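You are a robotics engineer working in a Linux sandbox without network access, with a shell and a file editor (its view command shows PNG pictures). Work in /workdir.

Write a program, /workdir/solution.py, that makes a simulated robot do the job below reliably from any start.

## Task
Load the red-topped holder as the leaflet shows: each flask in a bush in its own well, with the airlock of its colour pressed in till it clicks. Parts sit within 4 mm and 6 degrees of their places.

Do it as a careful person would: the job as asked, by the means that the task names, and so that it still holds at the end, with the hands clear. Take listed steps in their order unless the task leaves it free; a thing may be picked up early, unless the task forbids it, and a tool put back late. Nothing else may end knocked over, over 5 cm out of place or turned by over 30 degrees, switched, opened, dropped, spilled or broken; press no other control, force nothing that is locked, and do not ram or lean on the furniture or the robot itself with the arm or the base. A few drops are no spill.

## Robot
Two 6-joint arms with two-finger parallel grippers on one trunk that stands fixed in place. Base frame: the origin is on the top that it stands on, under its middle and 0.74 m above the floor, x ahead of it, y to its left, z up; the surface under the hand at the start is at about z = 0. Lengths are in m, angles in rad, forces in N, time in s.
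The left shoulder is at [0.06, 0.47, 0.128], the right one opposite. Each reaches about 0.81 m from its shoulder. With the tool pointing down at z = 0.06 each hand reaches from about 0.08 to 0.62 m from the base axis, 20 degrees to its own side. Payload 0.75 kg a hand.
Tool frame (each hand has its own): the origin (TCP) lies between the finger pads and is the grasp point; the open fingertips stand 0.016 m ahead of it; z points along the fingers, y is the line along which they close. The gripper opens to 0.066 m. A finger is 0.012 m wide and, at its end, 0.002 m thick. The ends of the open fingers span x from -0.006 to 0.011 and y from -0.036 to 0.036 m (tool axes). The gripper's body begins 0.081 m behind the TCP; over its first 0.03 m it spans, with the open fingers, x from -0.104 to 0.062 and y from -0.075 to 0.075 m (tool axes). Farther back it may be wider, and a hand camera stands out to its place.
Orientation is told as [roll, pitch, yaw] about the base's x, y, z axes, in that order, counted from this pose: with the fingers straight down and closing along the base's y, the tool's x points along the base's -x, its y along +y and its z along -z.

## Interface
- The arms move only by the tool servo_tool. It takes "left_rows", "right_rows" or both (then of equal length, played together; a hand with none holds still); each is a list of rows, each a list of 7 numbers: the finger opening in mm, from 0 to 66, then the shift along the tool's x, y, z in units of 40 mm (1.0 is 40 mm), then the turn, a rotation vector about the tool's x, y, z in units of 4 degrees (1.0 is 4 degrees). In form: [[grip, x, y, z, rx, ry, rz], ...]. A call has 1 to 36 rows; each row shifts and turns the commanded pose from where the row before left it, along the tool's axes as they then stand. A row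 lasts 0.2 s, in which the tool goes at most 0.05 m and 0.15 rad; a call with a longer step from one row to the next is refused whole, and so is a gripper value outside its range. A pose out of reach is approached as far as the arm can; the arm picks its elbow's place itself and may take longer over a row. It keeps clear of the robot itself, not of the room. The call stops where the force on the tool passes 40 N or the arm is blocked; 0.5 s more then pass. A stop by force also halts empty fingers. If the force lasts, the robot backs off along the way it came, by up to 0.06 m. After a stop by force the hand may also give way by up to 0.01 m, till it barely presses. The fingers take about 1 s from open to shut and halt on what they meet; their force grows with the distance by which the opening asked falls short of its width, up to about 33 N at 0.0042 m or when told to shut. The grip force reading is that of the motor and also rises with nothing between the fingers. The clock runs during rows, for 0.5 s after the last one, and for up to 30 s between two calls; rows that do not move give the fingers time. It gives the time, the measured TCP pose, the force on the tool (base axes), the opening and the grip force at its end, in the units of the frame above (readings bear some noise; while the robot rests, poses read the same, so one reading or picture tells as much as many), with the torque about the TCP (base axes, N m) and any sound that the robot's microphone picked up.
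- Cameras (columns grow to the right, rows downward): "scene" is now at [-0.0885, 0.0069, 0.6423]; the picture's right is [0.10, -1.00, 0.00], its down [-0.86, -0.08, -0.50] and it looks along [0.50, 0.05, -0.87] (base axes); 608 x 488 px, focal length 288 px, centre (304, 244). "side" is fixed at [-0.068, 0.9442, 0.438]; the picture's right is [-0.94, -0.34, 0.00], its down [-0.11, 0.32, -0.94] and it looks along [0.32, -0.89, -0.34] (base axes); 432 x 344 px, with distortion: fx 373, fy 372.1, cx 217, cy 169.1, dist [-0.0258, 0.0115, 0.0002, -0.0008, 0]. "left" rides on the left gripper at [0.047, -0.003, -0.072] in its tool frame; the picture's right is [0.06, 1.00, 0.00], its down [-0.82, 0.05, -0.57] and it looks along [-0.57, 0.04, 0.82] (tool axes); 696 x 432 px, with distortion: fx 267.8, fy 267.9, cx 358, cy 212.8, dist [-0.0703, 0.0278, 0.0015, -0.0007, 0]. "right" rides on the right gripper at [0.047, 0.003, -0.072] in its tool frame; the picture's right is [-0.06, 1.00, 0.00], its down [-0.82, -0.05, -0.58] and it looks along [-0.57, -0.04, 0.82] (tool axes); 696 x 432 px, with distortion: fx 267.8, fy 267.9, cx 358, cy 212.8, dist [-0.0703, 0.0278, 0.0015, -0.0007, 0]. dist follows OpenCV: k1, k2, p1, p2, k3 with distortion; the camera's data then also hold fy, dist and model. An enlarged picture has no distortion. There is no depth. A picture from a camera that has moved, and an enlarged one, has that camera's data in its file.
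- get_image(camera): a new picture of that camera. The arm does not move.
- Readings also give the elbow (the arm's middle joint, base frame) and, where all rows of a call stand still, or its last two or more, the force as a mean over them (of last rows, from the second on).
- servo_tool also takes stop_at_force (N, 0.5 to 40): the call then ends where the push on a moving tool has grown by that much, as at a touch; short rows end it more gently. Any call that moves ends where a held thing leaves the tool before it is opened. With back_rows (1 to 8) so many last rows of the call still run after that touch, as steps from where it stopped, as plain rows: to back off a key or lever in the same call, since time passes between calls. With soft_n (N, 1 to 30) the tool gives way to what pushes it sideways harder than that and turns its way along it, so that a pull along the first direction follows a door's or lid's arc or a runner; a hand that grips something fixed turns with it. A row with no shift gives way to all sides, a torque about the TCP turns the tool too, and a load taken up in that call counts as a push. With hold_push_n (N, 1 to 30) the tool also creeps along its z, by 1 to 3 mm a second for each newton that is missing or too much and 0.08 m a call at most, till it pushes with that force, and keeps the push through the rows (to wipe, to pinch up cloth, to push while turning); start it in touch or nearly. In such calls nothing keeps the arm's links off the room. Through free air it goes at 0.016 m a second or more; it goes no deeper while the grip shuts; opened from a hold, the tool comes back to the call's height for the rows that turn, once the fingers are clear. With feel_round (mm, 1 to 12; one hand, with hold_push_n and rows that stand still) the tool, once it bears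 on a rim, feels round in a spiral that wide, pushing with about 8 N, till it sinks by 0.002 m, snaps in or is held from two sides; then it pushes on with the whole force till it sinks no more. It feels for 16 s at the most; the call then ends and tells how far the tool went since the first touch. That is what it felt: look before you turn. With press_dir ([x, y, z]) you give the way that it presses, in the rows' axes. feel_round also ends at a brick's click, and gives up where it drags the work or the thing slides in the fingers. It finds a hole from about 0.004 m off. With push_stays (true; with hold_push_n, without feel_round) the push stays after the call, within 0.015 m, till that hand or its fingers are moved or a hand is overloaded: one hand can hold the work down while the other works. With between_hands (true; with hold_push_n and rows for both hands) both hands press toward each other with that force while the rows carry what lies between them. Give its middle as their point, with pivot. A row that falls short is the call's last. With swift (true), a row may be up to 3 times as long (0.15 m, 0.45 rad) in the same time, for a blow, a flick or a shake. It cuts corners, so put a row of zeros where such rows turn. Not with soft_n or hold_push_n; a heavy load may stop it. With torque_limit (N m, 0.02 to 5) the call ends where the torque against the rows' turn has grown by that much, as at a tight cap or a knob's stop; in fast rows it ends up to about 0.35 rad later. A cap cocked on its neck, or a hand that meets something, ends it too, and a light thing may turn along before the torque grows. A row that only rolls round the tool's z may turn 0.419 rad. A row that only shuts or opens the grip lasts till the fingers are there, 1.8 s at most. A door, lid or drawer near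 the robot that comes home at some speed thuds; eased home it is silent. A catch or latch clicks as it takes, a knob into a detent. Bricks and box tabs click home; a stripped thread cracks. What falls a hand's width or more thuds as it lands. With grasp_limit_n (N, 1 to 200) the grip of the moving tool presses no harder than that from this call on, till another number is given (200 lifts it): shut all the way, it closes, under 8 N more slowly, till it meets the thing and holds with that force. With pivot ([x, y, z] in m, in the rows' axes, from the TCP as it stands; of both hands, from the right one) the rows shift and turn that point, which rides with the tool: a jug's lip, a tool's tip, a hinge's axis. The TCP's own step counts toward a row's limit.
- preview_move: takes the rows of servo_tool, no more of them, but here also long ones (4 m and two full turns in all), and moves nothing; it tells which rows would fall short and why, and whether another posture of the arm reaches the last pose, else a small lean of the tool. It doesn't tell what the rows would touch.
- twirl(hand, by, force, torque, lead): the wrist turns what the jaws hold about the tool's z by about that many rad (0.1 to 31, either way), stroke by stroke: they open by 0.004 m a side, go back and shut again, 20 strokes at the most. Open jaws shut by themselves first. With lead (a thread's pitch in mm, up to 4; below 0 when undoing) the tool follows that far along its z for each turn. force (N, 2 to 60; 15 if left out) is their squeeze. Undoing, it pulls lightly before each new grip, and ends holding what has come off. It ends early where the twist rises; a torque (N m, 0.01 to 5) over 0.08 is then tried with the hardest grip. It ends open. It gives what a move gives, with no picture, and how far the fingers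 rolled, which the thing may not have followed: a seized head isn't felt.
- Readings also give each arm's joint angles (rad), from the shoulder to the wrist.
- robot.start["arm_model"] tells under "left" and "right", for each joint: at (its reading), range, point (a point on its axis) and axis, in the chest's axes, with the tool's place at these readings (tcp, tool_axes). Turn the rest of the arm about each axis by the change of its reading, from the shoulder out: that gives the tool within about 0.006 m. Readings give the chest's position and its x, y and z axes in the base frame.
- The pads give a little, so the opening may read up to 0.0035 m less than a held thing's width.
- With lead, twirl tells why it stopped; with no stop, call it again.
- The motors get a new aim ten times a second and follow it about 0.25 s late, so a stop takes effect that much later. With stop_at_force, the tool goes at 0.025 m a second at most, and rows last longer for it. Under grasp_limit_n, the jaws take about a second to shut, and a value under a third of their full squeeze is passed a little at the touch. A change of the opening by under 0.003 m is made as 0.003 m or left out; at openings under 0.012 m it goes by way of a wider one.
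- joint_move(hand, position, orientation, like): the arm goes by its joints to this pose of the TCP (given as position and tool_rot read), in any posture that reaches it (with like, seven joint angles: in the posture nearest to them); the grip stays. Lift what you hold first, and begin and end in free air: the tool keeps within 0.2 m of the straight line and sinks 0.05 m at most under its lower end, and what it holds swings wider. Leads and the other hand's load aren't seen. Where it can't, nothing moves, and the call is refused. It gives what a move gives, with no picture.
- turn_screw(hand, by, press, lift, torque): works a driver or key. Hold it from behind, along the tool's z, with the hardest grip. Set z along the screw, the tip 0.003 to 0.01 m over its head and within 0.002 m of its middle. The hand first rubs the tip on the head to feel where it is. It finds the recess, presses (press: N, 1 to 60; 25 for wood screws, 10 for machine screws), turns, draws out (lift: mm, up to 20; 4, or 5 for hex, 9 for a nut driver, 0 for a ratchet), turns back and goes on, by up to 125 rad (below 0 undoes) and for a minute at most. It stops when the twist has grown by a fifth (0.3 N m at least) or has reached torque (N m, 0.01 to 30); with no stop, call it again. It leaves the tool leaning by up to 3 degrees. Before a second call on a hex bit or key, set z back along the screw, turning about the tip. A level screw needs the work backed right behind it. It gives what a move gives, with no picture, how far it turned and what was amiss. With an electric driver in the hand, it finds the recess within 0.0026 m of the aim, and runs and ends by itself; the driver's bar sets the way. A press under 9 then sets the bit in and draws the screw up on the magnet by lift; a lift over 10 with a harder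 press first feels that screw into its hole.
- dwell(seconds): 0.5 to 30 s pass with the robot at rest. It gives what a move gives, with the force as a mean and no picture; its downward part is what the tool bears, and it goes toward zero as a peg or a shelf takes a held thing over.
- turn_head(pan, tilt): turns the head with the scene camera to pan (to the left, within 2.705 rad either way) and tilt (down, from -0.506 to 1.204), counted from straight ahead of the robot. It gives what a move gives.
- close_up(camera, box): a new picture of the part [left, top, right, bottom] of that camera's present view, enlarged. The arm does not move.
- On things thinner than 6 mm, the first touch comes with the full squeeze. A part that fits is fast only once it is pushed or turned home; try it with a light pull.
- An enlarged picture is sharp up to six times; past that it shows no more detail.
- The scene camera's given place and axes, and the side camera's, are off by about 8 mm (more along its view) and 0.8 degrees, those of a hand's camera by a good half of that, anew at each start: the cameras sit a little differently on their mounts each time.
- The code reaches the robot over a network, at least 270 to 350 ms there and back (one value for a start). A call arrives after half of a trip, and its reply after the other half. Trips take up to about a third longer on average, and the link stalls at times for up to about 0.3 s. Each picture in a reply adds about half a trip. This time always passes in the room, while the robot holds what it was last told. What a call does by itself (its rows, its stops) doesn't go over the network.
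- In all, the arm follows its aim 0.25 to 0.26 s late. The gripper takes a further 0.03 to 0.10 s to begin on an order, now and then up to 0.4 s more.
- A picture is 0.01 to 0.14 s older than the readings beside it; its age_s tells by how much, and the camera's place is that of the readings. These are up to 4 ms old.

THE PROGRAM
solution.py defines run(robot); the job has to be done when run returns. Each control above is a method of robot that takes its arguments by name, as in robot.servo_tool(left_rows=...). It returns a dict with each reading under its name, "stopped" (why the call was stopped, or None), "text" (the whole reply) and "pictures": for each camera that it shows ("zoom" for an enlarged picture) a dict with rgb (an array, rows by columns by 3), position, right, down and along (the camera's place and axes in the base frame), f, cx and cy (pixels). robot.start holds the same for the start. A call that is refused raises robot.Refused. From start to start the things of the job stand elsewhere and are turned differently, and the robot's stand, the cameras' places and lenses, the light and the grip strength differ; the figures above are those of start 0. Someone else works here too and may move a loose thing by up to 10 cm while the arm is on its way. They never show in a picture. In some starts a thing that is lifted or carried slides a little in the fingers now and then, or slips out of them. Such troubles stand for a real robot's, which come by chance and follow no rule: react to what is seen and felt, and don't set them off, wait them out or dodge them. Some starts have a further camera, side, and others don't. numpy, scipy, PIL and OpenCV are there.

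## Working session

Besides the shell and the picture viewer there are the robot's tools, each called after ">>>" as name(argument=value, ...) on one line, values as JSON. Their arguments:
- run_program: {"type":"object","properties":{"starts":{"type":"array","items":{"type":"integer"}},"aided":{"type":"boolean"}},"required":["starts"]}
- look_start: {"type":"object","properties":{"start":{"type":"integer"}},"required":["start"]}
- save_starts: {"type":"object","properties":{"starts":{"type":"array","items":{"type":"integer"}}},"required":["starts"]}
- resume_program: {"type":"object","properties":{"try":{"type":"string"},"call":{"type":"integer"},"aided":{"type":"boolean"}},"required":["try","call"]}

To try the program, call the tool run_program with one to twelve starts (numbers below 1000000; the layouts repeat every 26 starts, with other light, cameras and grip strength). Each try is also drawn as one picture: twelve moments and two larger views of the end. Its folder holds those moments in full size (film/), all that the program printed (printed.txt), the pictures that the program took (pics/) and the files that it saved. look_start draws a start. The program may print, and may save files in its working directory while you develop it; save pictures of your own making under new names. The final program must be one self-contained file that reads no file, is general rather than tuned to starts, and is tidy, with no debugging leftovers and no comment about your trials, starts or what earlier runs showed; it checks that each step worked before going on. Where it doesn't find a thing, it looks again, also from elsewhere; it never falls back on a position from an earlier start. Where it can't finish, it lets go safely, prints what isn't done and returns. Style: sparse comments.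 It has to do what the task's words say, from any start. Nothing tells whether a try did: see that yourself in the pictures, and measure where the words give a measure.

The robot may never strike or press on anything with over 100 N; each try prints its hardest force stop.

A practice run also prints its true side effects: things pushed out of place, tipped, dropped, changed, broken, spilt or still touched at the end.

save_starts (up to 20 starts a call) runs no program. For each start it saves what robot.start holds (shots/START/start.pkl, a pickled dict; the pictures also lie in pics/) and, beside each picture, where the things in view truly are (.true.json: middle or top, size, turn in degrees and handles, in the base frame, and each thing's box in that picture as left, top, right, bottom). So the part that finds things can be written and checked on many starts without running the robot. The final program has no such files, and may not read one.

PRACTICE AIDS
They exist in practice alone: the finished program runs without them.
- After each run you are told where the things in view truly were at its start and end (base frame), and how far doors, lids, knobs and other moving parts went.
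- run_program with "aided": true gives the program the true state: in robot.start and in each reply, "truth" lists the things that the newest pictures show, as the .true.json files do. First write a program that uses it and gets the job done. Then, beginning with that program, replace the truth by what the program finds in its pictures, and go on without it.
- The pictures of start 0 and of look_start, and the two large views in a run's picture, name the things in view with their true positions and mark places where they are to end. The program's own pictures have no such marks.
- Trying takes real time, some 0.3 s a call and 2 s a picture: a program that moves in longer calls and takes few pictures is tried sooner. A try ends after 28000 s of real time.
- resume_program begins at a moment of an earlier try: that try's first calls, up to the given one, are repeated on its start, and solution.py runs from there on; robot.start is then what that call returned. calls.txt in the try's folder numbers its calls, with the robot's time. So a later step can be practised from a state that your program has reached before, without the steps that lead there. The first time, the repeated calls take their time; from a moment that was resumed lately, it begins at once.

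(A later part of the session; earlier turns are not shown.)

View /workdir/tmp/a.png

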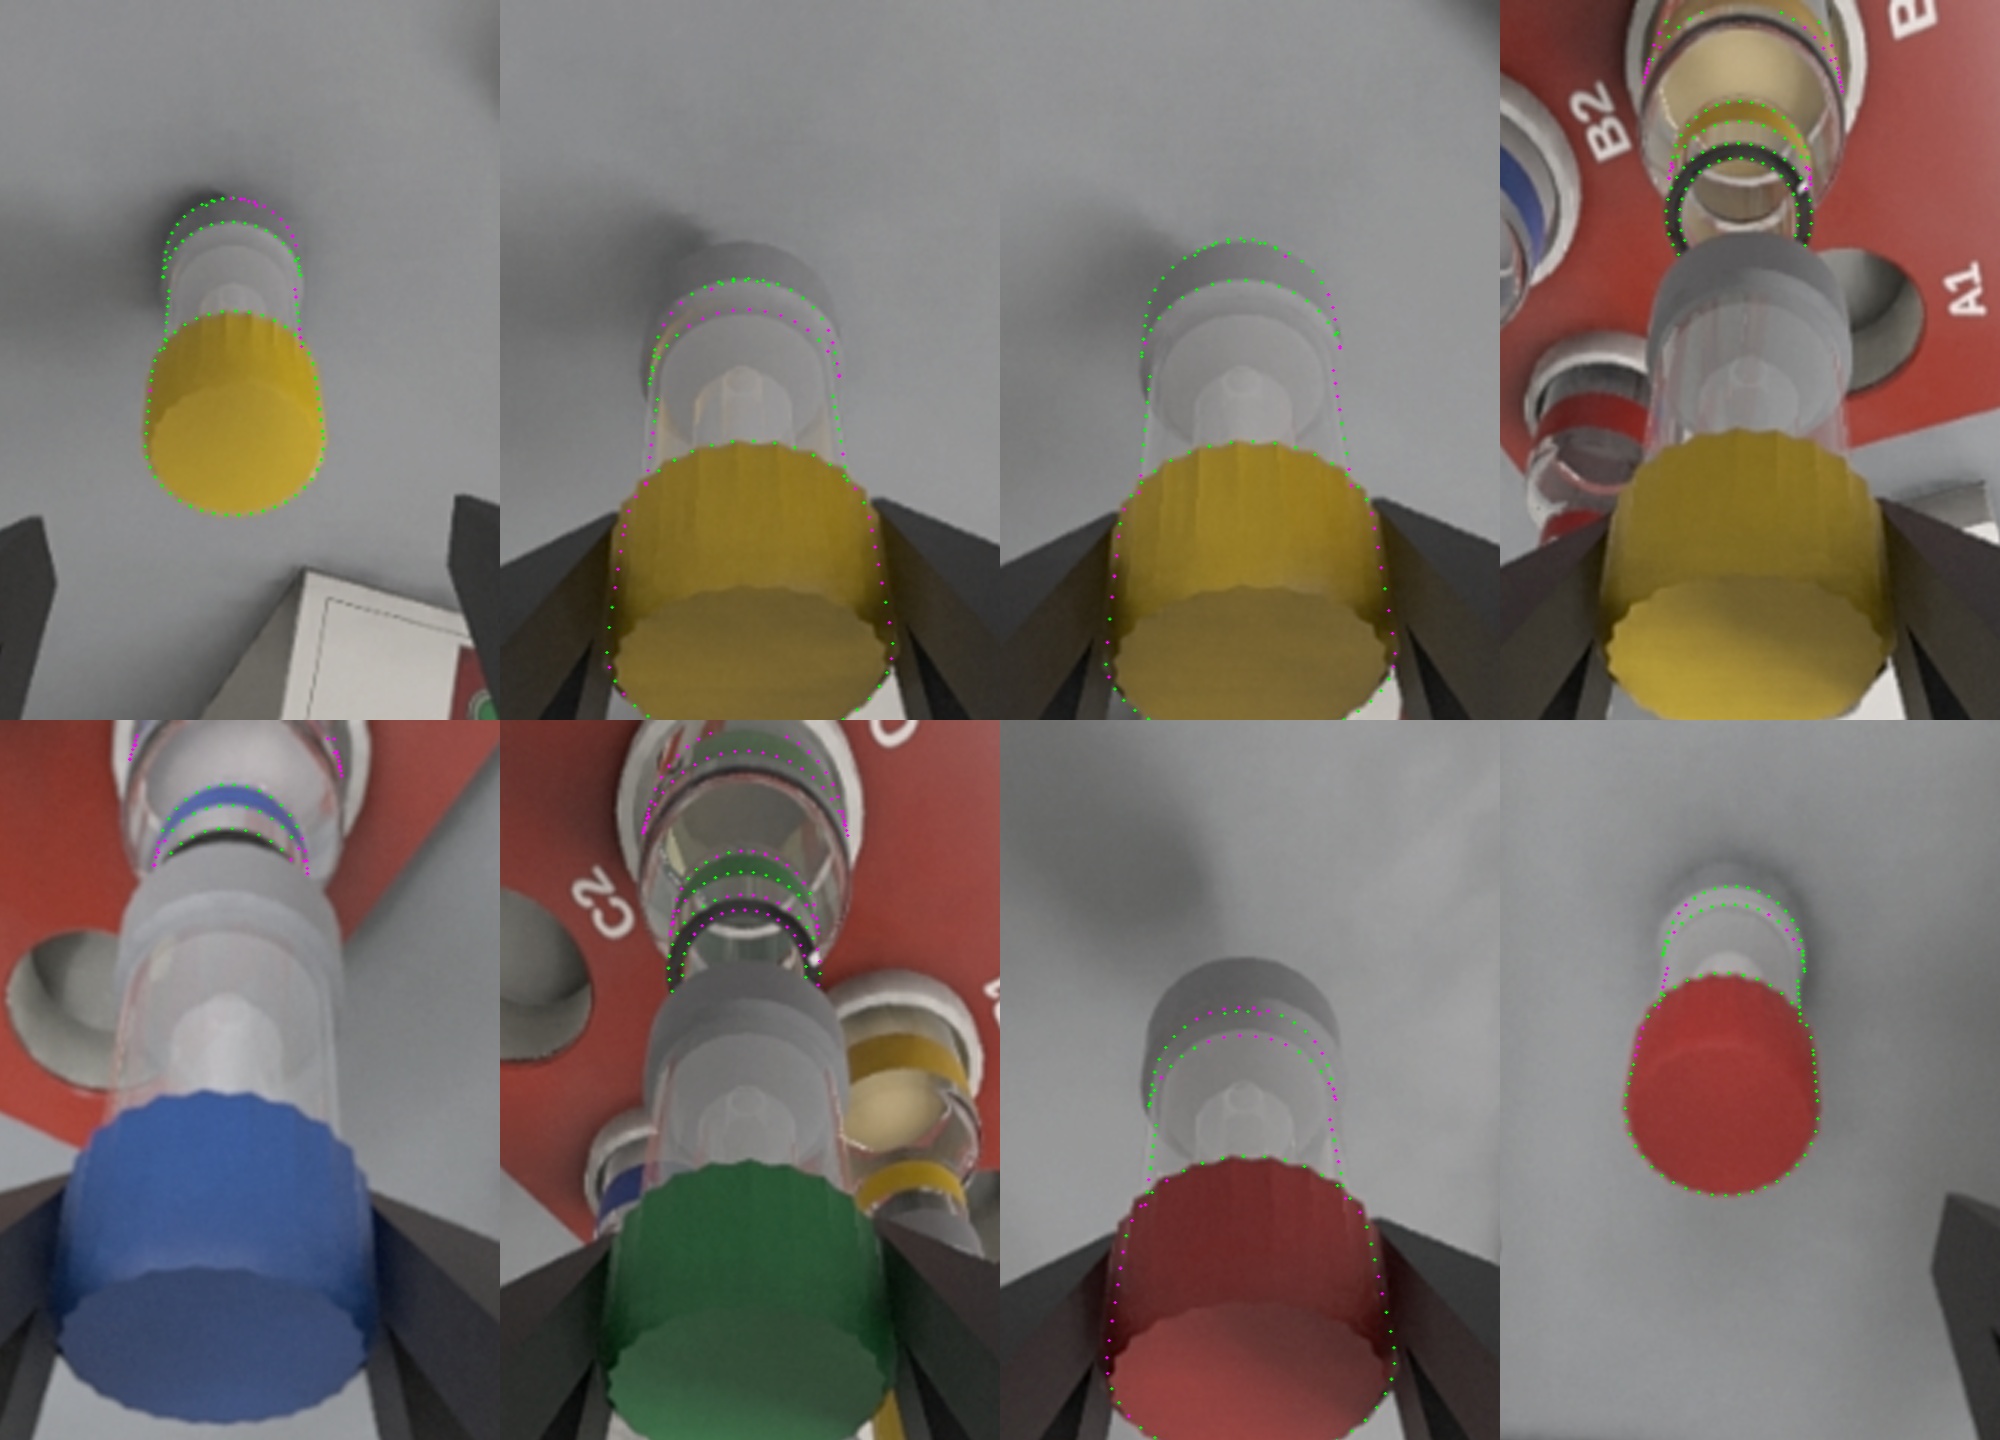

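```bash
cd /workdir && wc -l src/*.py && cat src/10_geometry.py src/20_shapes.py
```

```text
  157 src/10_geometry.py
  283 src/20_shapes.py
  251 src/30_vision.py
  193 src/40_scene.py
  196 src/50_arm.py
  141 src/60_plan.py
  420 src/70_job.py
 1641 total
"""Loads the red-topped holder as its leaflet shows: bushes, then flasks, then airlocks."""
from collections import namedtuple
from contextlib import suppress
from copy import copy
from itertools import permutations, product

import cv2
import numpy as np
from scipy.ndimage import gaussian_filter1d, minimum_filter1d
from scipy.optimize import least_squares, linear_sum_assignment
from scipy.sparse import csr_matrix
from scipy.sparse.csgraph import dijkstra
from scipy.spatial import cKDTree
from scipy.spatial.transform import Rotation

MM = 0.001
DEG = np.pi / 180
X, Y, Z = np.eye(3)
norm, inv = np.linalg.norm, np.linalg.inv


class Retry(Exception):
    """A step did not work out; the scene has to be looked at again."""


class GiveUp(Exception):
    """The job cannot be finished."""


# ---------------------------------------------------------------- geometry

def shift(p):
    p = np.asarray(p, float)
    T = np.tile(np.eye(4), p.shape[:-1] + (1, 1))
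    T[..., :3, 3] = p
    return T


def turn(axis, angle):
    angle = np.asarray(angle, float)
    i, j = (('xyz'.index(axis) + k) % 3 for k in (1, 2))
    T = np.tile(np.eye(4), angle.shape + (1, 1))
    T[..., i, i] = T[..., j, j] = np.cos(angle)
    T[..., j, i], T[..., i, j] = np.sin(angle), -np.sin(angle)
    return T


def rigid(v):
    """The pose for a shift v[:3] and a rotation vector v[3:]."""
    T = shift(v[..., :3])
    T[..., :3, :3] = Rotation.from_rotvec(v[..., 3:]).as_matrix()
    return T


def unrigid(T):
    return np.concatenate([T[..., :3, 3], Rotation.from_matrix(T[..., :3, :3]).as_rotvec()], -1)


def apply(T, points):
    if np.ndim(points) == 1:
        return T[..., :3, :3] @ points + T[..., :3, 3]
    return points @ np.swapaxes(T[..., :3, :3], -1, -2) + T[..., None, :3, 3]


def unit(v):
    return v / (norm(v, axis=-1, keepdims=True) + 1e-12)


def lean(T):
    return np.arccos(np.clip(T[..., 2, 2], -1, 1))


def aligned(T, axis, foot):
    """T turned the shortest way till its z lies along the axis, and set at the foot."""
    cross = np.cross(T[:3, 2], axis)
    out = rigid(np.r_[0, 0, 0, unit(cross) * np.arctan2(norm(cross), T[:3, 2] @ axis)]) @ T
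    out[:3, 3] = foot
    return out


def grid(*axes):
    return np.stack(np.meshgrid(*axes, indexing='ij'), -1).reshape(-1, len(axes))


# ---------------------------------------------------------------- the robot's build

SHOULDER = {'left': np.array([0.06, 0.47, 0.128]), 'right': np.array([0.06, -0.47, 0.128])}
UPPER_ARM, FOREARM, HAND = np.array([0.05955, 0, 0.3]), 0.3, 0.1997
JOINT_LOW = np.array([-2.6, -1.6, 0.62, -1.5, 0.3, -2.9])
JOINT_HIGH = np.array([2.6, 1.12, 2.85, 1.5, 2.1, 2.9])
DOWN = turn('y', np.pi)
PAD = np.array([3, 0, 5]) * MM
WIDE_OPEN = 66
STIFFNESS = np.array([43, 265, 227, 78, 37, 10.4])


def arm_frames(side, q):
    """Elbow, wrist and tool frames at the joint angles q."""
    q = np.moveaxis(q, -1, 0)
    elbow = shift(SHOULDER[side]) @ turn('z', q[0]) @ turn('y', q[1]) @ shift(UPPER_ARM) @ turn('y', q[2])
    wrist = elbow @ shift(FOREARM * Z) @ turn('z', q[3]) @ turn('y', q[4])
    return elbow, wrist, wrist @ turn('z', q[5]) @ shift(HAND * Z)


def arm_angles(side, T):
    """Joint angles for a tool pose; out of reach, the elbow comes out straight."""
    w = apply(T, -HAND * Z) - SHOULDER[side]
    upper, crank = norm(UPPER_ARM), np.arctan2(UPPER_ARM[0], UPPER_ARM[2])
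    bend = np.arccos(np.clip(((w * w).sum(-1) - upper ** 2 - FOREARM ** 2) / (2 * upper * FOREARM), -1, 1))
    waist = np.arctan2(w[..., 1], w[..., 0])
    pitch = np.arctan2(norm(w[..., :2], axis=-1), w[..., 2]) - np.arctan2(
        FOREARM * np.sin(bend), upper + FOREARM * np.cos(bend))
    M = turn('y', -pitch - bend) @ turn('z', -waist) @ T
    return np.stack([waist, pitch - crank, bend + crank, np.arctan2(M[..., 1, 2], M[..., 0, 2]), lean(M),
                     np.arctan2(M[..., 2, 1], -M[..., 2, 0])], -1)


def torques(side, q, force):
    """Joint torques of the arm's own weight, and of a downward force at the pads."""
    elbow, wrist, tool = arm_frames(side, q)
    s, e, w = SHOULDER[side], elbow[:3, 3], wrist[:3, 3]
    axes = np.array([Z, elbow[:3, 1], elbow[:3, 1], elbow[:3, 2], wrist[:3, 1], tool[:3, 2]])

    def moment(point, newtons, last_joint):
        return (np.cross(point - [s, s, e, w, w, w], -newtons * Z) * axes).sum(1) * (np.arange(6) <= last_joint)

    links = [(s + 0.7 * (e - s), 7.7, 1), (e + 0.62 * (w - e), 7.2, 2), (apply(tool, -0.02 * X - 0.1 * Z), 7.0, 5)]
    return sum(moment(*link) for link in links), moment(apply(tool, PAD), force, 5)


def reachable(q, slack=0.0):
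    return ((q > JOINT_LOW - slack) & (q < JOINT_HIGH + slack)).all(-1)


def wedge(front, back, step):
    """Surface points of a block between two sections (z, x0, x1, y0, y1), given in mm."""
    front, back = np.array(front, float), np.array(back, float)
    count = lambda a, b: int(abs(a - b) / step) + 2
    points = []
    for z, x0, x1, y0, y1 in np.linspace(front, back, count(front[0], back[0])):
        layer = grid(np.linspace(x0, x1, count(x0, x1)), np.linspace(y0, y1, count(y0, y1)), [z])
        points.append(layer[np.isin(layer[:, 0], (x0, x1)) | np.isin(layer[:, 1], (y0, y1)) | (z == front[0])])
    return np.vstack(points) * MM


FINGER = [wedge((16, -3, 9, 0, 2), (-2, -5, 12, 0, 9), 7),
          wedge((-2, -5, 12, 0, 9), (-46, -13, 20, 0, 28), 13),
          wedge((-46, -13, 26, 0, 30), (-81, -20, 28, 0, 30), 20)]
PALM = [wedge((-81, -30, 30, -75, 75), (-115, -30, 30, -75, 75), 21),
        wedge((-66, 38, 68, -14, 14), (-98, 30, 68, -14, 14), 17),
        wedge((-88, -106, -58, -23, 23), (-135, -106, -30, -23, 23), 26),
        wedge((-115, -35, 30, -30, 30), (-215, -35, 35, -35, 35), 40)]
FOREARM_SKIN = wedge((0, -30, 30, -32, 32), (320, -30, 30, -32, 32), 50)


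def gripper_pieces(opening):
    return [(piece + opening * MM / 2 * Y) * [1, sign, 1] for piece in FINGER for sign in (1, -1)] + PALM


# ---------------------------------------------------------------- the things' shapes

BRIGHT, DARK, BLACK, PAINT, ANY = range(5)
HUES = {'red': 2, 'yellow': 44, 'green': 135, 'blue': 220}

# Edge samples: where, along what, toward which side the cue holds, and the cue.
Contour = namedtuple('Contour', 'point tangent inward cue')

# Turned parts, in mm from the foot. Solids and opaque pieces are (from, to, radius).
# Entry and seat are the foot's heights over the table where it goes in and where it rests.
Kind = namedtuple('Kind', 'name edges solids opaque hollow mark hold width weight entry seat')
BUSH = Kind('bush',
            edges=[('drum', 38.2, 50, 29.5, BRIGHT), ('drum', 0, 44, 27.2, BRIGHT),
                   ('ring', 50.2, 50.2, 25.6, DARK), ('ring', 1.2, 1.2, 24, DARK)],
            solids=[(0, 38, 27.2), (38, 50, 30)], opaque=[(2, 49, 26), (39, 49, 28.8)], hollow=True,
            mark=(50, 27.6), hold=48, width=58, weight=0.3, entry=45, seat=8)
FLASK = Kind('flask',
             edges=[('band', 64, 82, 23.1, PAINT), ('band', 109.2, 119.2, 14.1, PAINT),
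                    ('ring', 128, 128, 13.7, DARK), ('ring', 128, 128, 11.2, BRIGHT)],
             solids=[(0, 92, 23), (92, 102, 20), (102, 128, 14.2)], opaque=[(3, 81, 22)], hollow=False,
             mark=(73, 23.1), hold=120, width=28, weight=2.0, entry=58, seat=6)
AIRLOCK = Kind('airlock',
               edges=[('drum', 60.2, 79, 15.4, PAINT), ('sides', 27, 58, 13.5, ANY),
                      ('band', 14, 25.2, 15, ANY), ('drum', 4, 16, 10.7, ANY)],
               solids=[(0, 14, 10), (14, 60, 15), (60, 79, 16)], opaque=[(61, 78.5, 14.8), (14.5, 24.7, 14.4)],
               hollow=False, mark=(69.5, 0), hold=70, width=31, weight=0.2, entry=134, seat=120)


def samples(point, tangent, inward, cue):
    return Contour(point, np.broadcast_to(tangent, point.shape), np.broadcast_to(inward, point.shape),
                   np.full(len(point), cue))


def joined(contours):
    return Contour(*(np.concatenate(column) for column in zip(*contours)))


def chosen(contour, keep):
    return Contour(*(column[keep] for column in contour))


def line(a, b, inward, cue, step):
    count = max(int(norm(b - a) / step), 2)
    return samples(a + np.outer((np.arange(count) + 0.5) / count, b - a), unit(b - a), inward, cue)


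def circle(count):
    angle = np.arange(count) * 2 * np.pi / count
    c, s = np.cos(angle), np.sin(angle)
    return np.stack([c, s, 0 * c], 1), np.stack([-s, c, 0 * c], 1)


def rectangle(middle, half, cue, step, trim):
    return [line(middle + out * half[k] - along * (half[1 - k] - trim),
                 middle + out * half[k] + along * (half[1 - k] - trim), -out, cue, step)
            for k, out, along in ((0, X, Y), (0, -X, Y), (1, Y, X), (1, -Y, X))]


def box_distance(points, middle, half):
    d = np.abs(points - middle) - half
    return norm(np.maximum(d, 0), axis=-1) + np.minimum(d.max(-1), 0)


def drum_distance(radial, height, low, high, radius):
    a, b = radial - radius, np.maximum(low - height, height - high)
    return np.hypot(np.maximum(a, 0), np.maximum(b, 0)) + np.minimum(np.maximum(a, b), 0)


class Body:
    """A rigid thing at the pose T, with edges that a camera can find."""
    colour, lowest = None, 0.0

    def __init__(self, T):
        self.T = T

    @property
    def foot(self):
        return self.T[:3, 3]

    def at(self, T):
        twin = copy(self)
        twin.T = T
        return twin

    def mark(self, eye):
        """A point amid its most telling patch, as seen from the eye."""
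        return apply(self.T, self.patch)

    def contour(self, eye):
        c, R = self.edges(apply(inv(self.T), eye)), self.T[:3, :3]
        return Contour(apply(self.T, c.point), c.tangent @ R.T, c.inward @ R.T, c.cue)


class Part(Body):
    def __init__(self, kind, colour, T=None):
        super().__init__(T)
        self.kind, self.colour = kind, colour
        self.height = kind.solids[-1][1] * MM

    def __str__(self):
        return f'{self.colour} {self.kind.name}' if self.colour else self.kind.name

    @property
    def axis(self):
        return self.T[:3, 2]

    @property
    def top(self):
        return self.foot + self.axis * self.height

    @property
    def middle(self):
        return self.foot + self.axis * self.height / 2

    @property
    def handle(self):
        return self.foot + self.axis * self.kind.hold * MM

    @property
    def lowest(self):
        up, out = self.axis[2], norm(self.axis[:2])
        return self.foot[2] + MM * min(h * up - r * out for *ends, r in self.kind.solids for h in ends)

    def mark(self, eye):
        height, radius = self.kind.mark
        toward = unit(np.cross(self.axis, np.cross(eye - self.foot, self.axis)))
        return self.foot + (self.axis * height + toward * radius) * MM

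    def edges(self, eye):
        away = max(norm(eye[:2]), 1e-6)
        toward = np.r_[eye[:2] / away, 0]
        out = []
        for form, low, high, radius, cue in self.kind.edges:
            radial, tangent = circle(int(radius * 1.4) + 20)
            low, high, radius = low * MM, high * MM, radius * MM
            if form == 'ring':
                out.append(samples(radial * radius + low * Z, tangent, -radial, cue))
                continue
            near = radial @ eye > radius
            for height, inward in () if form == 'sides' else ((low, Z), (high, -Z)):
                rim = radial * radius + height * Z
                if form == 'drum' and (height - eye[2]) * inward[2] > 0:
                    out.append(samples(rim[~near], tangent[~near], -radial[~near], cue))
                else:
                    out.append(samples(rim[near], tangent[near], inward, cue))
            if away > 1.2 * radius:
                c = radius / away
                for s in np.sqrt(1 - c * c) * np.array([1, -1]):
                    side = c * toward + s * np.array([-toward[1], toward[0], 0])
                    out.append(line(side * radius + low * Z, side * radius + high * Z, -side, cue, 3 * MM))
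        contour = joined(out)
        return chosen(contour, ~self.covers(contour.point, eye, self.kind.opaque))

    def covers(self, points, eye, pieces):
        """Which points these pieces hide from the eye, all in the part's own frame."""
        ray = unit(eye - points)
        a = (ray[:, :2] ** 2).sum(1) + 1e-12
        b = (ray[:, :2] * points[:, :2]).sum(1)
        hidden = np.zeros(len(points), bool)
        for low, high, radius in np.array(pieces) * MM:
            square = b * b - a * ((points[:, :2] ** 2).sum(1) - radius ** 2)
            t = (-b + np.outer([-1, 1], np.sqrt(np.maximum(square, 0)))) / a
            h = points[:, 2] + np.maximum(t, 0) * ray[:, 2]
            if self.kind.hollow:
                hidden |= (square > 0) & ((t > 0) & (h > low) & (h < high)).any(0)
            else:
                hidden |= (square > 0) & (t[1] > 0) & (h.max(0) > low) & (h.min(0) < high)
        return hidden

    def may_hide(self, points, eye):
        return norm(np.cross(self.middle - eye, unit(points[::4] - eye)), axis=1).min() < self.height / 2 + 25 * MM

    def hides(self, points, eye):
        own = inv(self.T)
        return self.covers(apply(own, points), apply(own, eye), self.kind.solids)

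    def distance(self, points):
        d = points - self.foot
        height = d @ self.axis
        radial = np.sqrt(np.maximum((d * d).sum(-1) - height ** 2, 0))
        return np.min([drum_distance(radial, height, *piece) for piece in np.array(self.kind.solids) * MM], 0)

    def skin(self):
        radial = circle(12)[0]
        return np.vstack([radial * r + h * Z for low, high, r in self.kind.solids
                          for h in np.linspace(low, high, (high - low) // 25 + 2)]) * MM


class Block(Body):
    """A screwed-down block with round holes: the holder or one of the white racks. Sizes in mm."""

    def __init__(self, colour, half, height, rows, columns, bore):
        super().__init__(np.eye(4))
        self.colour, self.half, self.height, self.bore = colour, np.array(half) * MM, height * MM, bore * MM
        self.bores = grid(rows, columns, [0]) * MM
        self.patch = self.height * Z

    def well(self, k):
        return apply(self.T, self.bores[k])

    def edges(self, eye):
        radial, tangent = circle(int(self.bore / MM) + 4)
        cue = PAINT if self.colour else BRIGHT
        contour = joined(rectangle(self.patch, self.half, cue, 7 * MM, 10 * MM) + [
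            samples(bore + self.patch + radial * self.bore, tangent, radial, cue) for bore in self.bores])
        if self.colour:
            contour.point[((eye - contour.point) * contour.inward).sum(1) < 0, 2] -= 2 * MM
        return contour

    def distance(self, points):
        return box_distance(apply(inv(self.T), points), 0, np.r_[self.half, self.height])

    def corners(self):
        return apply(self.T, grid([-1, 1], [-1, 1], [0, 1]) * np.r_[self.half, self.height])

    def level(self, points, margin=0.0):
        """The height of its top, of a hole's floor or of the table beside it."""
        flat = apply(inv(self.T), points)[..., :2]
        in_hole = norm(flat[..., None, :] - self.bores[:, :2], axis=-1).min(-1) < self.bore - margin
        return (np.abs(flat) < self.half).all(-1) * np.where(in_hole, 6 * MM, self.height)

    def may_hide(self, points, eye):
        return points[:, 2].min() < self.height - 4 * MM and norm(points[0] - self.foot) < 0.35

    def hides(self, points, eye):
        share = (self.height - points[:, 2:]) / (eye[2] - points[:, 2:])
        return (share[:, 0] > 0) & (self.level(points + share * (eye - points)) == self.height)


HOLDER = Block('red', (100.3, 135.3), 44.8, (-34.6, 50.4), (85, 0, -85), 28)
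RACKS = [Block(None, (77, 77), 32, (-39.8, 39.8), (-39.8, 39.8), 24.3),
         Block(None, (52.7, 52.7), 18.5, (-31, 31), (-31, 31), 11)]
WELL_NAMES = ['A1', 'B1', 'C1', 'A2', 'B2', 'C2']


class Leaflet(Body):
    """The leaning board. Places on its sheet are given in mm up and to the left."""
    colour = 'red'
    sheet = shift(5 * MM * Z) @ turn('y', -59.4 * DEG)
    plan = np.array([45, -100.7, 0]) * MM
    discs = plan + grid([-11.8, 17.3], [29.1, 0, -29.1], [0]) * MM
    icons = np.array([(259, -90.5, 0), (259, -191.5, 0), (171, 111.5, 0), (171, 10.5, 0)]) * MM
    patch = apply(sheet, plan + np.array([3, 14.5, 0]) * MM)

    def edges(self, eye):
        half = np.array([150, 210]) * MM
        rules = [line(np.array([up, -201, 0]) * MM, np.array([up, 201, 0]) * MM, X, ANY, 16 * MM)
                 for up in (94.5, 182.3, 269.3)]
        c = joined(rectangle(self.plan, np.array([34.2, 46.3]) * MM, PAINT, 3 * MM, 3 * MM) + rules
                   + rectangle(half[0] * X, half, BRIGHT, 14 * MM, 5 * MM))
        R = self.sheet[:3, :3]
        return Contour(apply(self.sheet, c.point), c.tangent @ R.T, c.inward @ R.T, c.cue)

    def distance(self, points):
        return box_distance(apply(inv(self.T @ self.sheet), points), [0.145, 0, -0.15], [0.157, 0.212, 0.15])

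    def corners(self):
        return apply(self.T @ self.sheet, grid([0, 0.3], [-0.21, 0.21], [0]))


class Silhouette(Body):
    """A black piece of the robot, outlined by straight edges. The first corner is a point inside it."""

    def __init__(self, corners, step):
        super().__init__(np.eye(4))
        self.patch = corners[1:].mean(0)
        self.lines = joined(line(a, b, unit(corners[0] - (a + b) / 2), BLACK, step)
                            for a, b in zip(corners[1:], corners[2:]))

    def edges(self, eye):
        return self.lines


FOOT_PLATES = [Silhouette((np.array([(0, 0, 5), (102, 36, 9), (102, -42, 9), (101.6, -42, 1.2), (42, -101.6, 1.2),
                                     (-42, -101.6, 1.2), (-86, -57.6, 1.2)]) + [60, 470, 0]) * [1, sign, 1] * MM, 4 * MM)
               for sign in (1, -1)]
FINGERTIPS = [Silhouette(np.array([(3, 39, -6), (13.5, 46, -10.5), (10.7, 39, 5), (8.6, 33, 15.7), (-2.4, 33, 16.3),
                                   (-7.5, 33, -18)]) * [1, sign, 1] * MM, MM) for sign in (1, -1)]
POST = Part(AIRLOCK._replace(name='post', solids=[(0, 14, 58), (14, 70, 48), (70, 620, 32)]), None, turn('y', -0.1))
PEDESTALS = [Part(AIRLOCK._replace(name='pedestal', solids=[(0, 16, 108), (16, 80, 68), (80, 155, 50)]), None,
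                  shift(shoulder * [1, 1, 0])) for shoulder in SHOULDER.values()]
```

```bash
cd /workdir && cat src/30_vision.py
```

```text
# ---------------------------------------------------------------- vision

def paint(rgb, colour):
    """How fully each pixel shows that paint, from 0 to about 0.8."""
    if colour is None:
        return np.zeros(rgb.shape[:-1], np.float32)
    r, g, b = np.moveaxis(rgb, -1, 0)
    off = np.abs((np.degrees(np.arctan2(1.732 * (g - b), 2 * r - g - b)) - HUES[colour] + 180) % 360 - 180)
    top = np.maximum(np.maximum(r, g), b)
    spread = 12 if colour in ('red', 'yellow') else 22
    return (top - np.minimum(np.minimum(r, g), b)) / (top + 10) * np.clip(2 - off / spread, 0, 1)


def camera_pose(picture):
    u, _, v = np.linalg.svd(np.stack([picture['right'], picture['down'], picture['along']], 1))
    T = shift(picture['position'])
    T[:3, :3] = u @ v
    return T


class View(Body):
    """A colour-balanced picture with its camera."""

    def __init__(self, picture, T):
        super().__init__(T)
        rgb = picture['rgb'].astype(np.float32)
        some = rgb[::4, ::4].reshape(-1, 3)
        grey = some[(some.min(1) > 0.65 * some.max(1)) & (some.min(1) > 40)]
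        if len(grey) > 100:
            rgb /= np.median(grey / grey.mean(1, keepdims=True), 0)
        self.rgb = rgb
        self.f = np.array([picture['f'], picture.get('fy', picture['f'])])
        self.centre = np.array([picture['cx'], picture['cy']]) - 0.5
        self.dist = np.array(picture.get('dist', np.zeros(5)), float)
        self.open = np.ones(rgb.shape[:2], bool)
        self.things, self.paints, self.fields = [], {}, {}

    def project(self, points):
        local = (points - self.foot) @ self.T[:3, :3]
        x, y = np.moveaxis(np.clip(local[..., :2] / np.maximum(local[..., 2:], MM), -2.5, 2.5), -1, 0)
        k1, k2, p1, p2, k3 = self.dist
        r = x * x + y * y
        g = 1 + r * (k1 + r * (k2 + r * k3))
        return np.stack([x * g + 2 * p1 * x * y + p2 * (r + 2 * x * x),
                         y * g + 2 * p2 * x * y + p1 * (r + 2 * y * y)], -1) * self.f + self.centre

    def ray(self, pixel):
        flat = cv2.undistortPoints(((pixel - self.centre) / self.f).reshape(1, 1, 2), np.eye(3), self.dist)
        return unit(self.T[:3, :3] @ np.r_[flat.ravel(), 1])

    def at_height(self, pixel, z):
        ray = self.ray(pixel)
        return self.foot + ray * (z - self.foot[2]) / min(ray[2], -0.05)

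    def scale(self, point):
        """Pixels to a millimetre at that point."""
        return self.f[0] * MM / max((point - self.foot) @ self.T[:3, 2], 0.03)

    def colours(self, pixels):
        pixels = pixels.astype(np.float32)
        return cv2.remap(self.rgb, pixels[..., 0], pixels[..., 1], cv2.INTER_LINEAR, borderMode=cv2.BORDER_REPLICATE)

    def shows(self, points, own=None):
        pixels = np.rint(self.project(points)).astype(int)
        inner = np.clip(pixels, 4, np.array(self.open.shape[::-1]) - 5)
        seen = (inner == pixels).all(1) & self.open[inner[:, 1], inner[:, 0]]
        for thing in self.things if seen.any() else ():
            if thing is not own and thing.may_hide(points, self.foot):
                seen &= ~thing.hides(points, self.foot)
        return seen

    def painted(self, colour):
        if colour not in self.paints:
            self.paints[colour] = paint(self.rgb, colour)
        return self.paints[colour]

    def field(self, colour, blur):
        """The direction in which brightness, or a paint, grows at each pixel, fading where it is flat."""
        if (colour, blur) not in self.fields:
            image = self.painted(colour) if colour else np.log(self.rgb.mean(2) + 25)
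            dy, dx = np.gradient(cv2.GaussianBlur(image, (0, 0), blur) * blur)
            self.fields[colour, blur] = (np.stack([dx, dy]) / np.sqrt(dx * dx + dy * dy + 0.022 ** 2)).reshape(2, -1)
        return self.fields[colour, blur]

    def region(self, pieces, margin=0):
        """The pixels that these convex sets of points cover."""
        mask = np.zeros(self.open.shape, np.uint8)
        for piece in pieces:
            piece = piece[(piece - self.foot) @ self.T[:3, 2] > 10 * MM]
            if len(piece) > 2:
                hull = cv2.convexHull(self.project(piece).astype(np.int32))
                cv2.fillConvexPoly(mask, hull, 1)
                cv2.polylines(mask, [hull], True, 1, 2 * margin + 1)
        return mask > 0

    def outline(self, body):
        """The body's visible edge samples, their pixels and outward normals, and the share that is visible."""
        contour = body.contour(self.foot)
        seen = self.shows(contour.point, body)
        contour = chosen(contour, seen)
        pixel, ahead, inside = self.project(
            contour.point + 0.2 * MM * np.stack([0 * contour.point, contour.tangent, contour.inward]))
        normal = unit((ahead - pixel)[:, ::-1] * [1, -1])
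        normal *= np.where(((inside - pixel) * normal).sum(1) > 0, -1, 1)[:, None]
        return contour, pixel, normal, seen.mean()


Edges = namedtuple('Edges', 'point pixel normal offset weight cue masked share')


def find_edges(view, body, reach):
    """For each edge sample, the best fitting edge in the picture within so many pixels along its normal."""
    contour, pixel, normal, share = view.outline(body)
    if not len(pixel):
        none = np.zeros(0)
        return Edges(contour.point, pixel, normal, none, none, none, none > 0, 0.0)
    steps = np.arange(-int(2 * reach) - 6, int(2 * reach) + 7) / 2
    across = pixel[:, None] + steps[:, None] * normal[:, None]
    along = (normal[:, ::-1] * [1, -1])[:, None]
    rgb = sum(view.colours(across + k * along) for k in (-1.2, 0, 1.2)) / 3
    slope = gaussian_filter1d(rgb, 1.5, axis=1, order=1) * 2
    size, rise = norm(slope, axis=2) / 1.732, slope.mean(2)
    painted = paint(rgb, body.colour)
    inner, outer = np.roll(painted, 4, 1), np.roll(painted, -4, 1)
    cue, light = contour.cue[:, None], rgb.mean(2)
    gate = np.select([cue == BRIGHT, cue == DARK, cue == BLACK, cue == PAINT],
                     [rise < 0, rise > 0, rise > 0.6 * np.abs(rise.max(1, keepdims=True)),
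                      np.clip((inner - outer) / 0.1 - 0.5, 0, 1) * (inner > 0.22)], 1)
    strength = gate * size / (light + 25)
    peak = (size >= np.roll(size, 1, 1)) & (size > np.roll(size, -1, 1)) & (np.abs(steps) <= reach + 0.5)
    merit = peak * strength / (strength + 0.05) * np.exp(-0.7 * (steps / reach) ** 2)
    rows, best = np.arange(len(pixel)), np.clip(merit.argmax(1), 1, len(steps) - 2)
    a, b, c = (size[rows, best + k] for k in (-1, 0, 1))
    offset = steps[best] + np.clip(0.25 * (a - c) / np.minimum(a - 2 * b + c, -1e-6), -0.25, 0.25)
    weight = np.clip((peak * strength)[rows, best] / 0.015 - 0.6, 0, 1)
    middle = len(steps) // 2
    masked = (contour.cue == PAINT) & (np.minimum(inner, outer)[:, middle] > 0.4)
    return Edges(contour.point, pixel, normal, offset, weight, contour.cue, masked, share)


def agreement(view, body):
    """The share of the body's visible outline that the picture bears out."""
    tolerance = np.clip(0.8 * view.scale(body.mark(view.foot)), 1.1, 2.0)
    edges = find_edges(view, body, 1.5 * tolerance)
    say = np.where(edges.cue == ANY, 0.4, 1.0) * np.where(edges.masked, 0.3, 1.0)
    return (say * edges.weight * (np.abs(edges.offset) < tolerance)).sum() / max(say.sum(), 20)


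def refine(pairs, free, reaches=(5, 3, 2, 2)):
    """Moves the free bodies and views till the outlines lie on the pictures' edges.

    pairs lists (view, body); free maps a body or view to (frame, six spreads of its pose in that frame).
    Gives the information matrix that the pictures supply.
    """
    nodes = list(free)
    first = [node.T for node in nodes]
    stiffness = np.diag(np.concatenate([1 / np.maximum(free[node][1], 1e-6) ** 2 for node in nodes]))
    state = np.zeros(6 * len(nodes))
    for reach in reaches:
        rows, offsets, weights = [], [], []
        for view, body in pairs:
            edges = find_edges(view, body, reach)
            moved = view.project(edges.point[:, None] + 0.1 * MM * np.eye(3)) - edges.pixel[:, None]
            pull = (moved * edges.normal[:, None]).sum(2) / (0.1 * MM)
            row = np.zeros((len(pull), len(nodes), 6))
            for node, sign in ((body, 1), (view, -1)):
                if node in free:
                    frame = free[node][0]
                    local = pull @ frame[:3, :3]
                    row[:, nodes.index(node)] = sign * np.c_[local, np.cross(apply(inv(frame), edges.point), local)]
            rows.append(row.reshape(len(pull), len(state)))
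            offsets.append(edges.offset)
            weights.append(edges.weight)
        J, offset, weight = np.vstack(rows), np.concatenate(offsets), np.concatenate(weights)
        step = np.zeros(len(state))
        for width in reach * np.array([0.7, 0.5, 0.35, 0.3, 0.3]):
            trust = weight / (1 + ((offset - J @ step) / width) ** 2)
            information = J.T @ (trust[:, None] * J)
            step = np.linalg.solve(information + stiffness, J.T @ (trust * offset) - stiffness @ state)
        state += step
        for node, T, change in zip(nodes, first, state.reshape(-1, 6)):
            node.T = free[node][0] @ rigid(change) @ inv(free[node][0]) @ T
    return information


def spreads(flat, up, tilt, spin=0.0):
    return np.array([flat * MM, flat * MM, up * MM, tilt * DEG, tilt * DEG, spin * DEG])


def slide(view, body, seeds, blur):
    """Slides the body's outline so that its mark visits the seed pixels; gives the best score and its seed."""
    contour, pixel, normal, _ = view.outline(body)
    stride = [1, view.open.shape[1]]
    offset = np.rint(pixel - view.project(body.mark(view.foot))).astype(int) @ stride
    normal = (normal * np.where(np.isin(contour.cue, (DARK, BLACK)), 1, -1)[:, None]).astype(np.float32)
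    say = np.where(contour.cue == ANY, 0.5, 1).astype(np.float32)
    score = np.zeros(len(seeds))
    for colour, some in ((None, contour.cue != PAINT), (body.colour, contour.cue == PAINT)):
        dx, dy = view.field(colour, blur).take((seeds @ stride)[:, None] + offset[some], axis=1, mode='clip')
        match = dx * normal[some, 0] + dy * normal[some, 1]
        score += (match * ((match > 0) | (contour.cue[some] == ANY))) ** 2 @ say[some]
    return score.max() / max(say.sum(), 40), seeds[score.argmax()]


def around(pixel, span):
    return np.rint(pixel).astype(int) + grid(*[np.arange(-(span // 2), span // 2 + 1, dtype=int) * 2] * 2)


def register(view, bodies, span, spread):
    """Corrects the view's pose on bodies whose places are known and that show within span pixels of them."""
    first, marks = view.T, np.array([body.mark(view.foot) for body in bodies])

    def misfit(x, pixels):
        view.T = first @ rigid(x * spread)
        return np.r_[(view.project(marks) - pixels).ravel(), x]

    for reach, blur in ((span, 3.0), (span // 4, 1.6)):
        pixels = [slide(view, body, around(pixel, reach), blur)[1] for body, pixel in zip(bodies, view.project(marks))]
        misfit(least_squares(misfit, np.zeros(6), args=(pixels,)).x, pixels)
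    return refine([(view, body) for body in bodies], {view: (view.T, spread)}, (9, 6, 4, 3, 2))


def nudge(view, body, span):
    """Moves the body across the line of sight, by up to span pixels, to where its outline fits best."""
    mark = body.mark(view.foot)
    pixel = slide(view, body, around(view.project(mark), span), 3.0)[1]
    body.T = shift(view.foot + view.ray(pixel) * norm(mark - view.foot) - mark) @ body.T


def set_down(view, body, pixel, level):
    """The body moved, without turning, till it rests on that level with its mark at the pixel."""
    body = body.at(shift((level - body.lowest) * Z) @ body.T)
    for _ in range(3):
        mark = body.mark(view.foot)
        body.T = shift(view.at_height(pixel, mark[2]) - mark) @ body.T
    return body


def hunt(view, shapes, mask, blur, count):
    """The likeliest places of these shapes on the table, with their marks within the mask."""
    seeds = np.argwhere((mask & view.open)[::2, ::2])[:, ::-1] * 2
    tiles = seeds // 64 @ [1, 1000]
    found = []
    for tile in np.unique(tiles):
        group = seeds[tiles == tile]
        for shape in shapes if len(group) > 3 else ():
            found.append((*slide(view, set_down(view, shape, group.mean(0), 0), group, blur), shape))
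    found.sort(key=lambda entry: -entry[0])
    return [set_down(view, shape, seed, 0) for score, seed, shape in found[:count] if score > 0.15]
```

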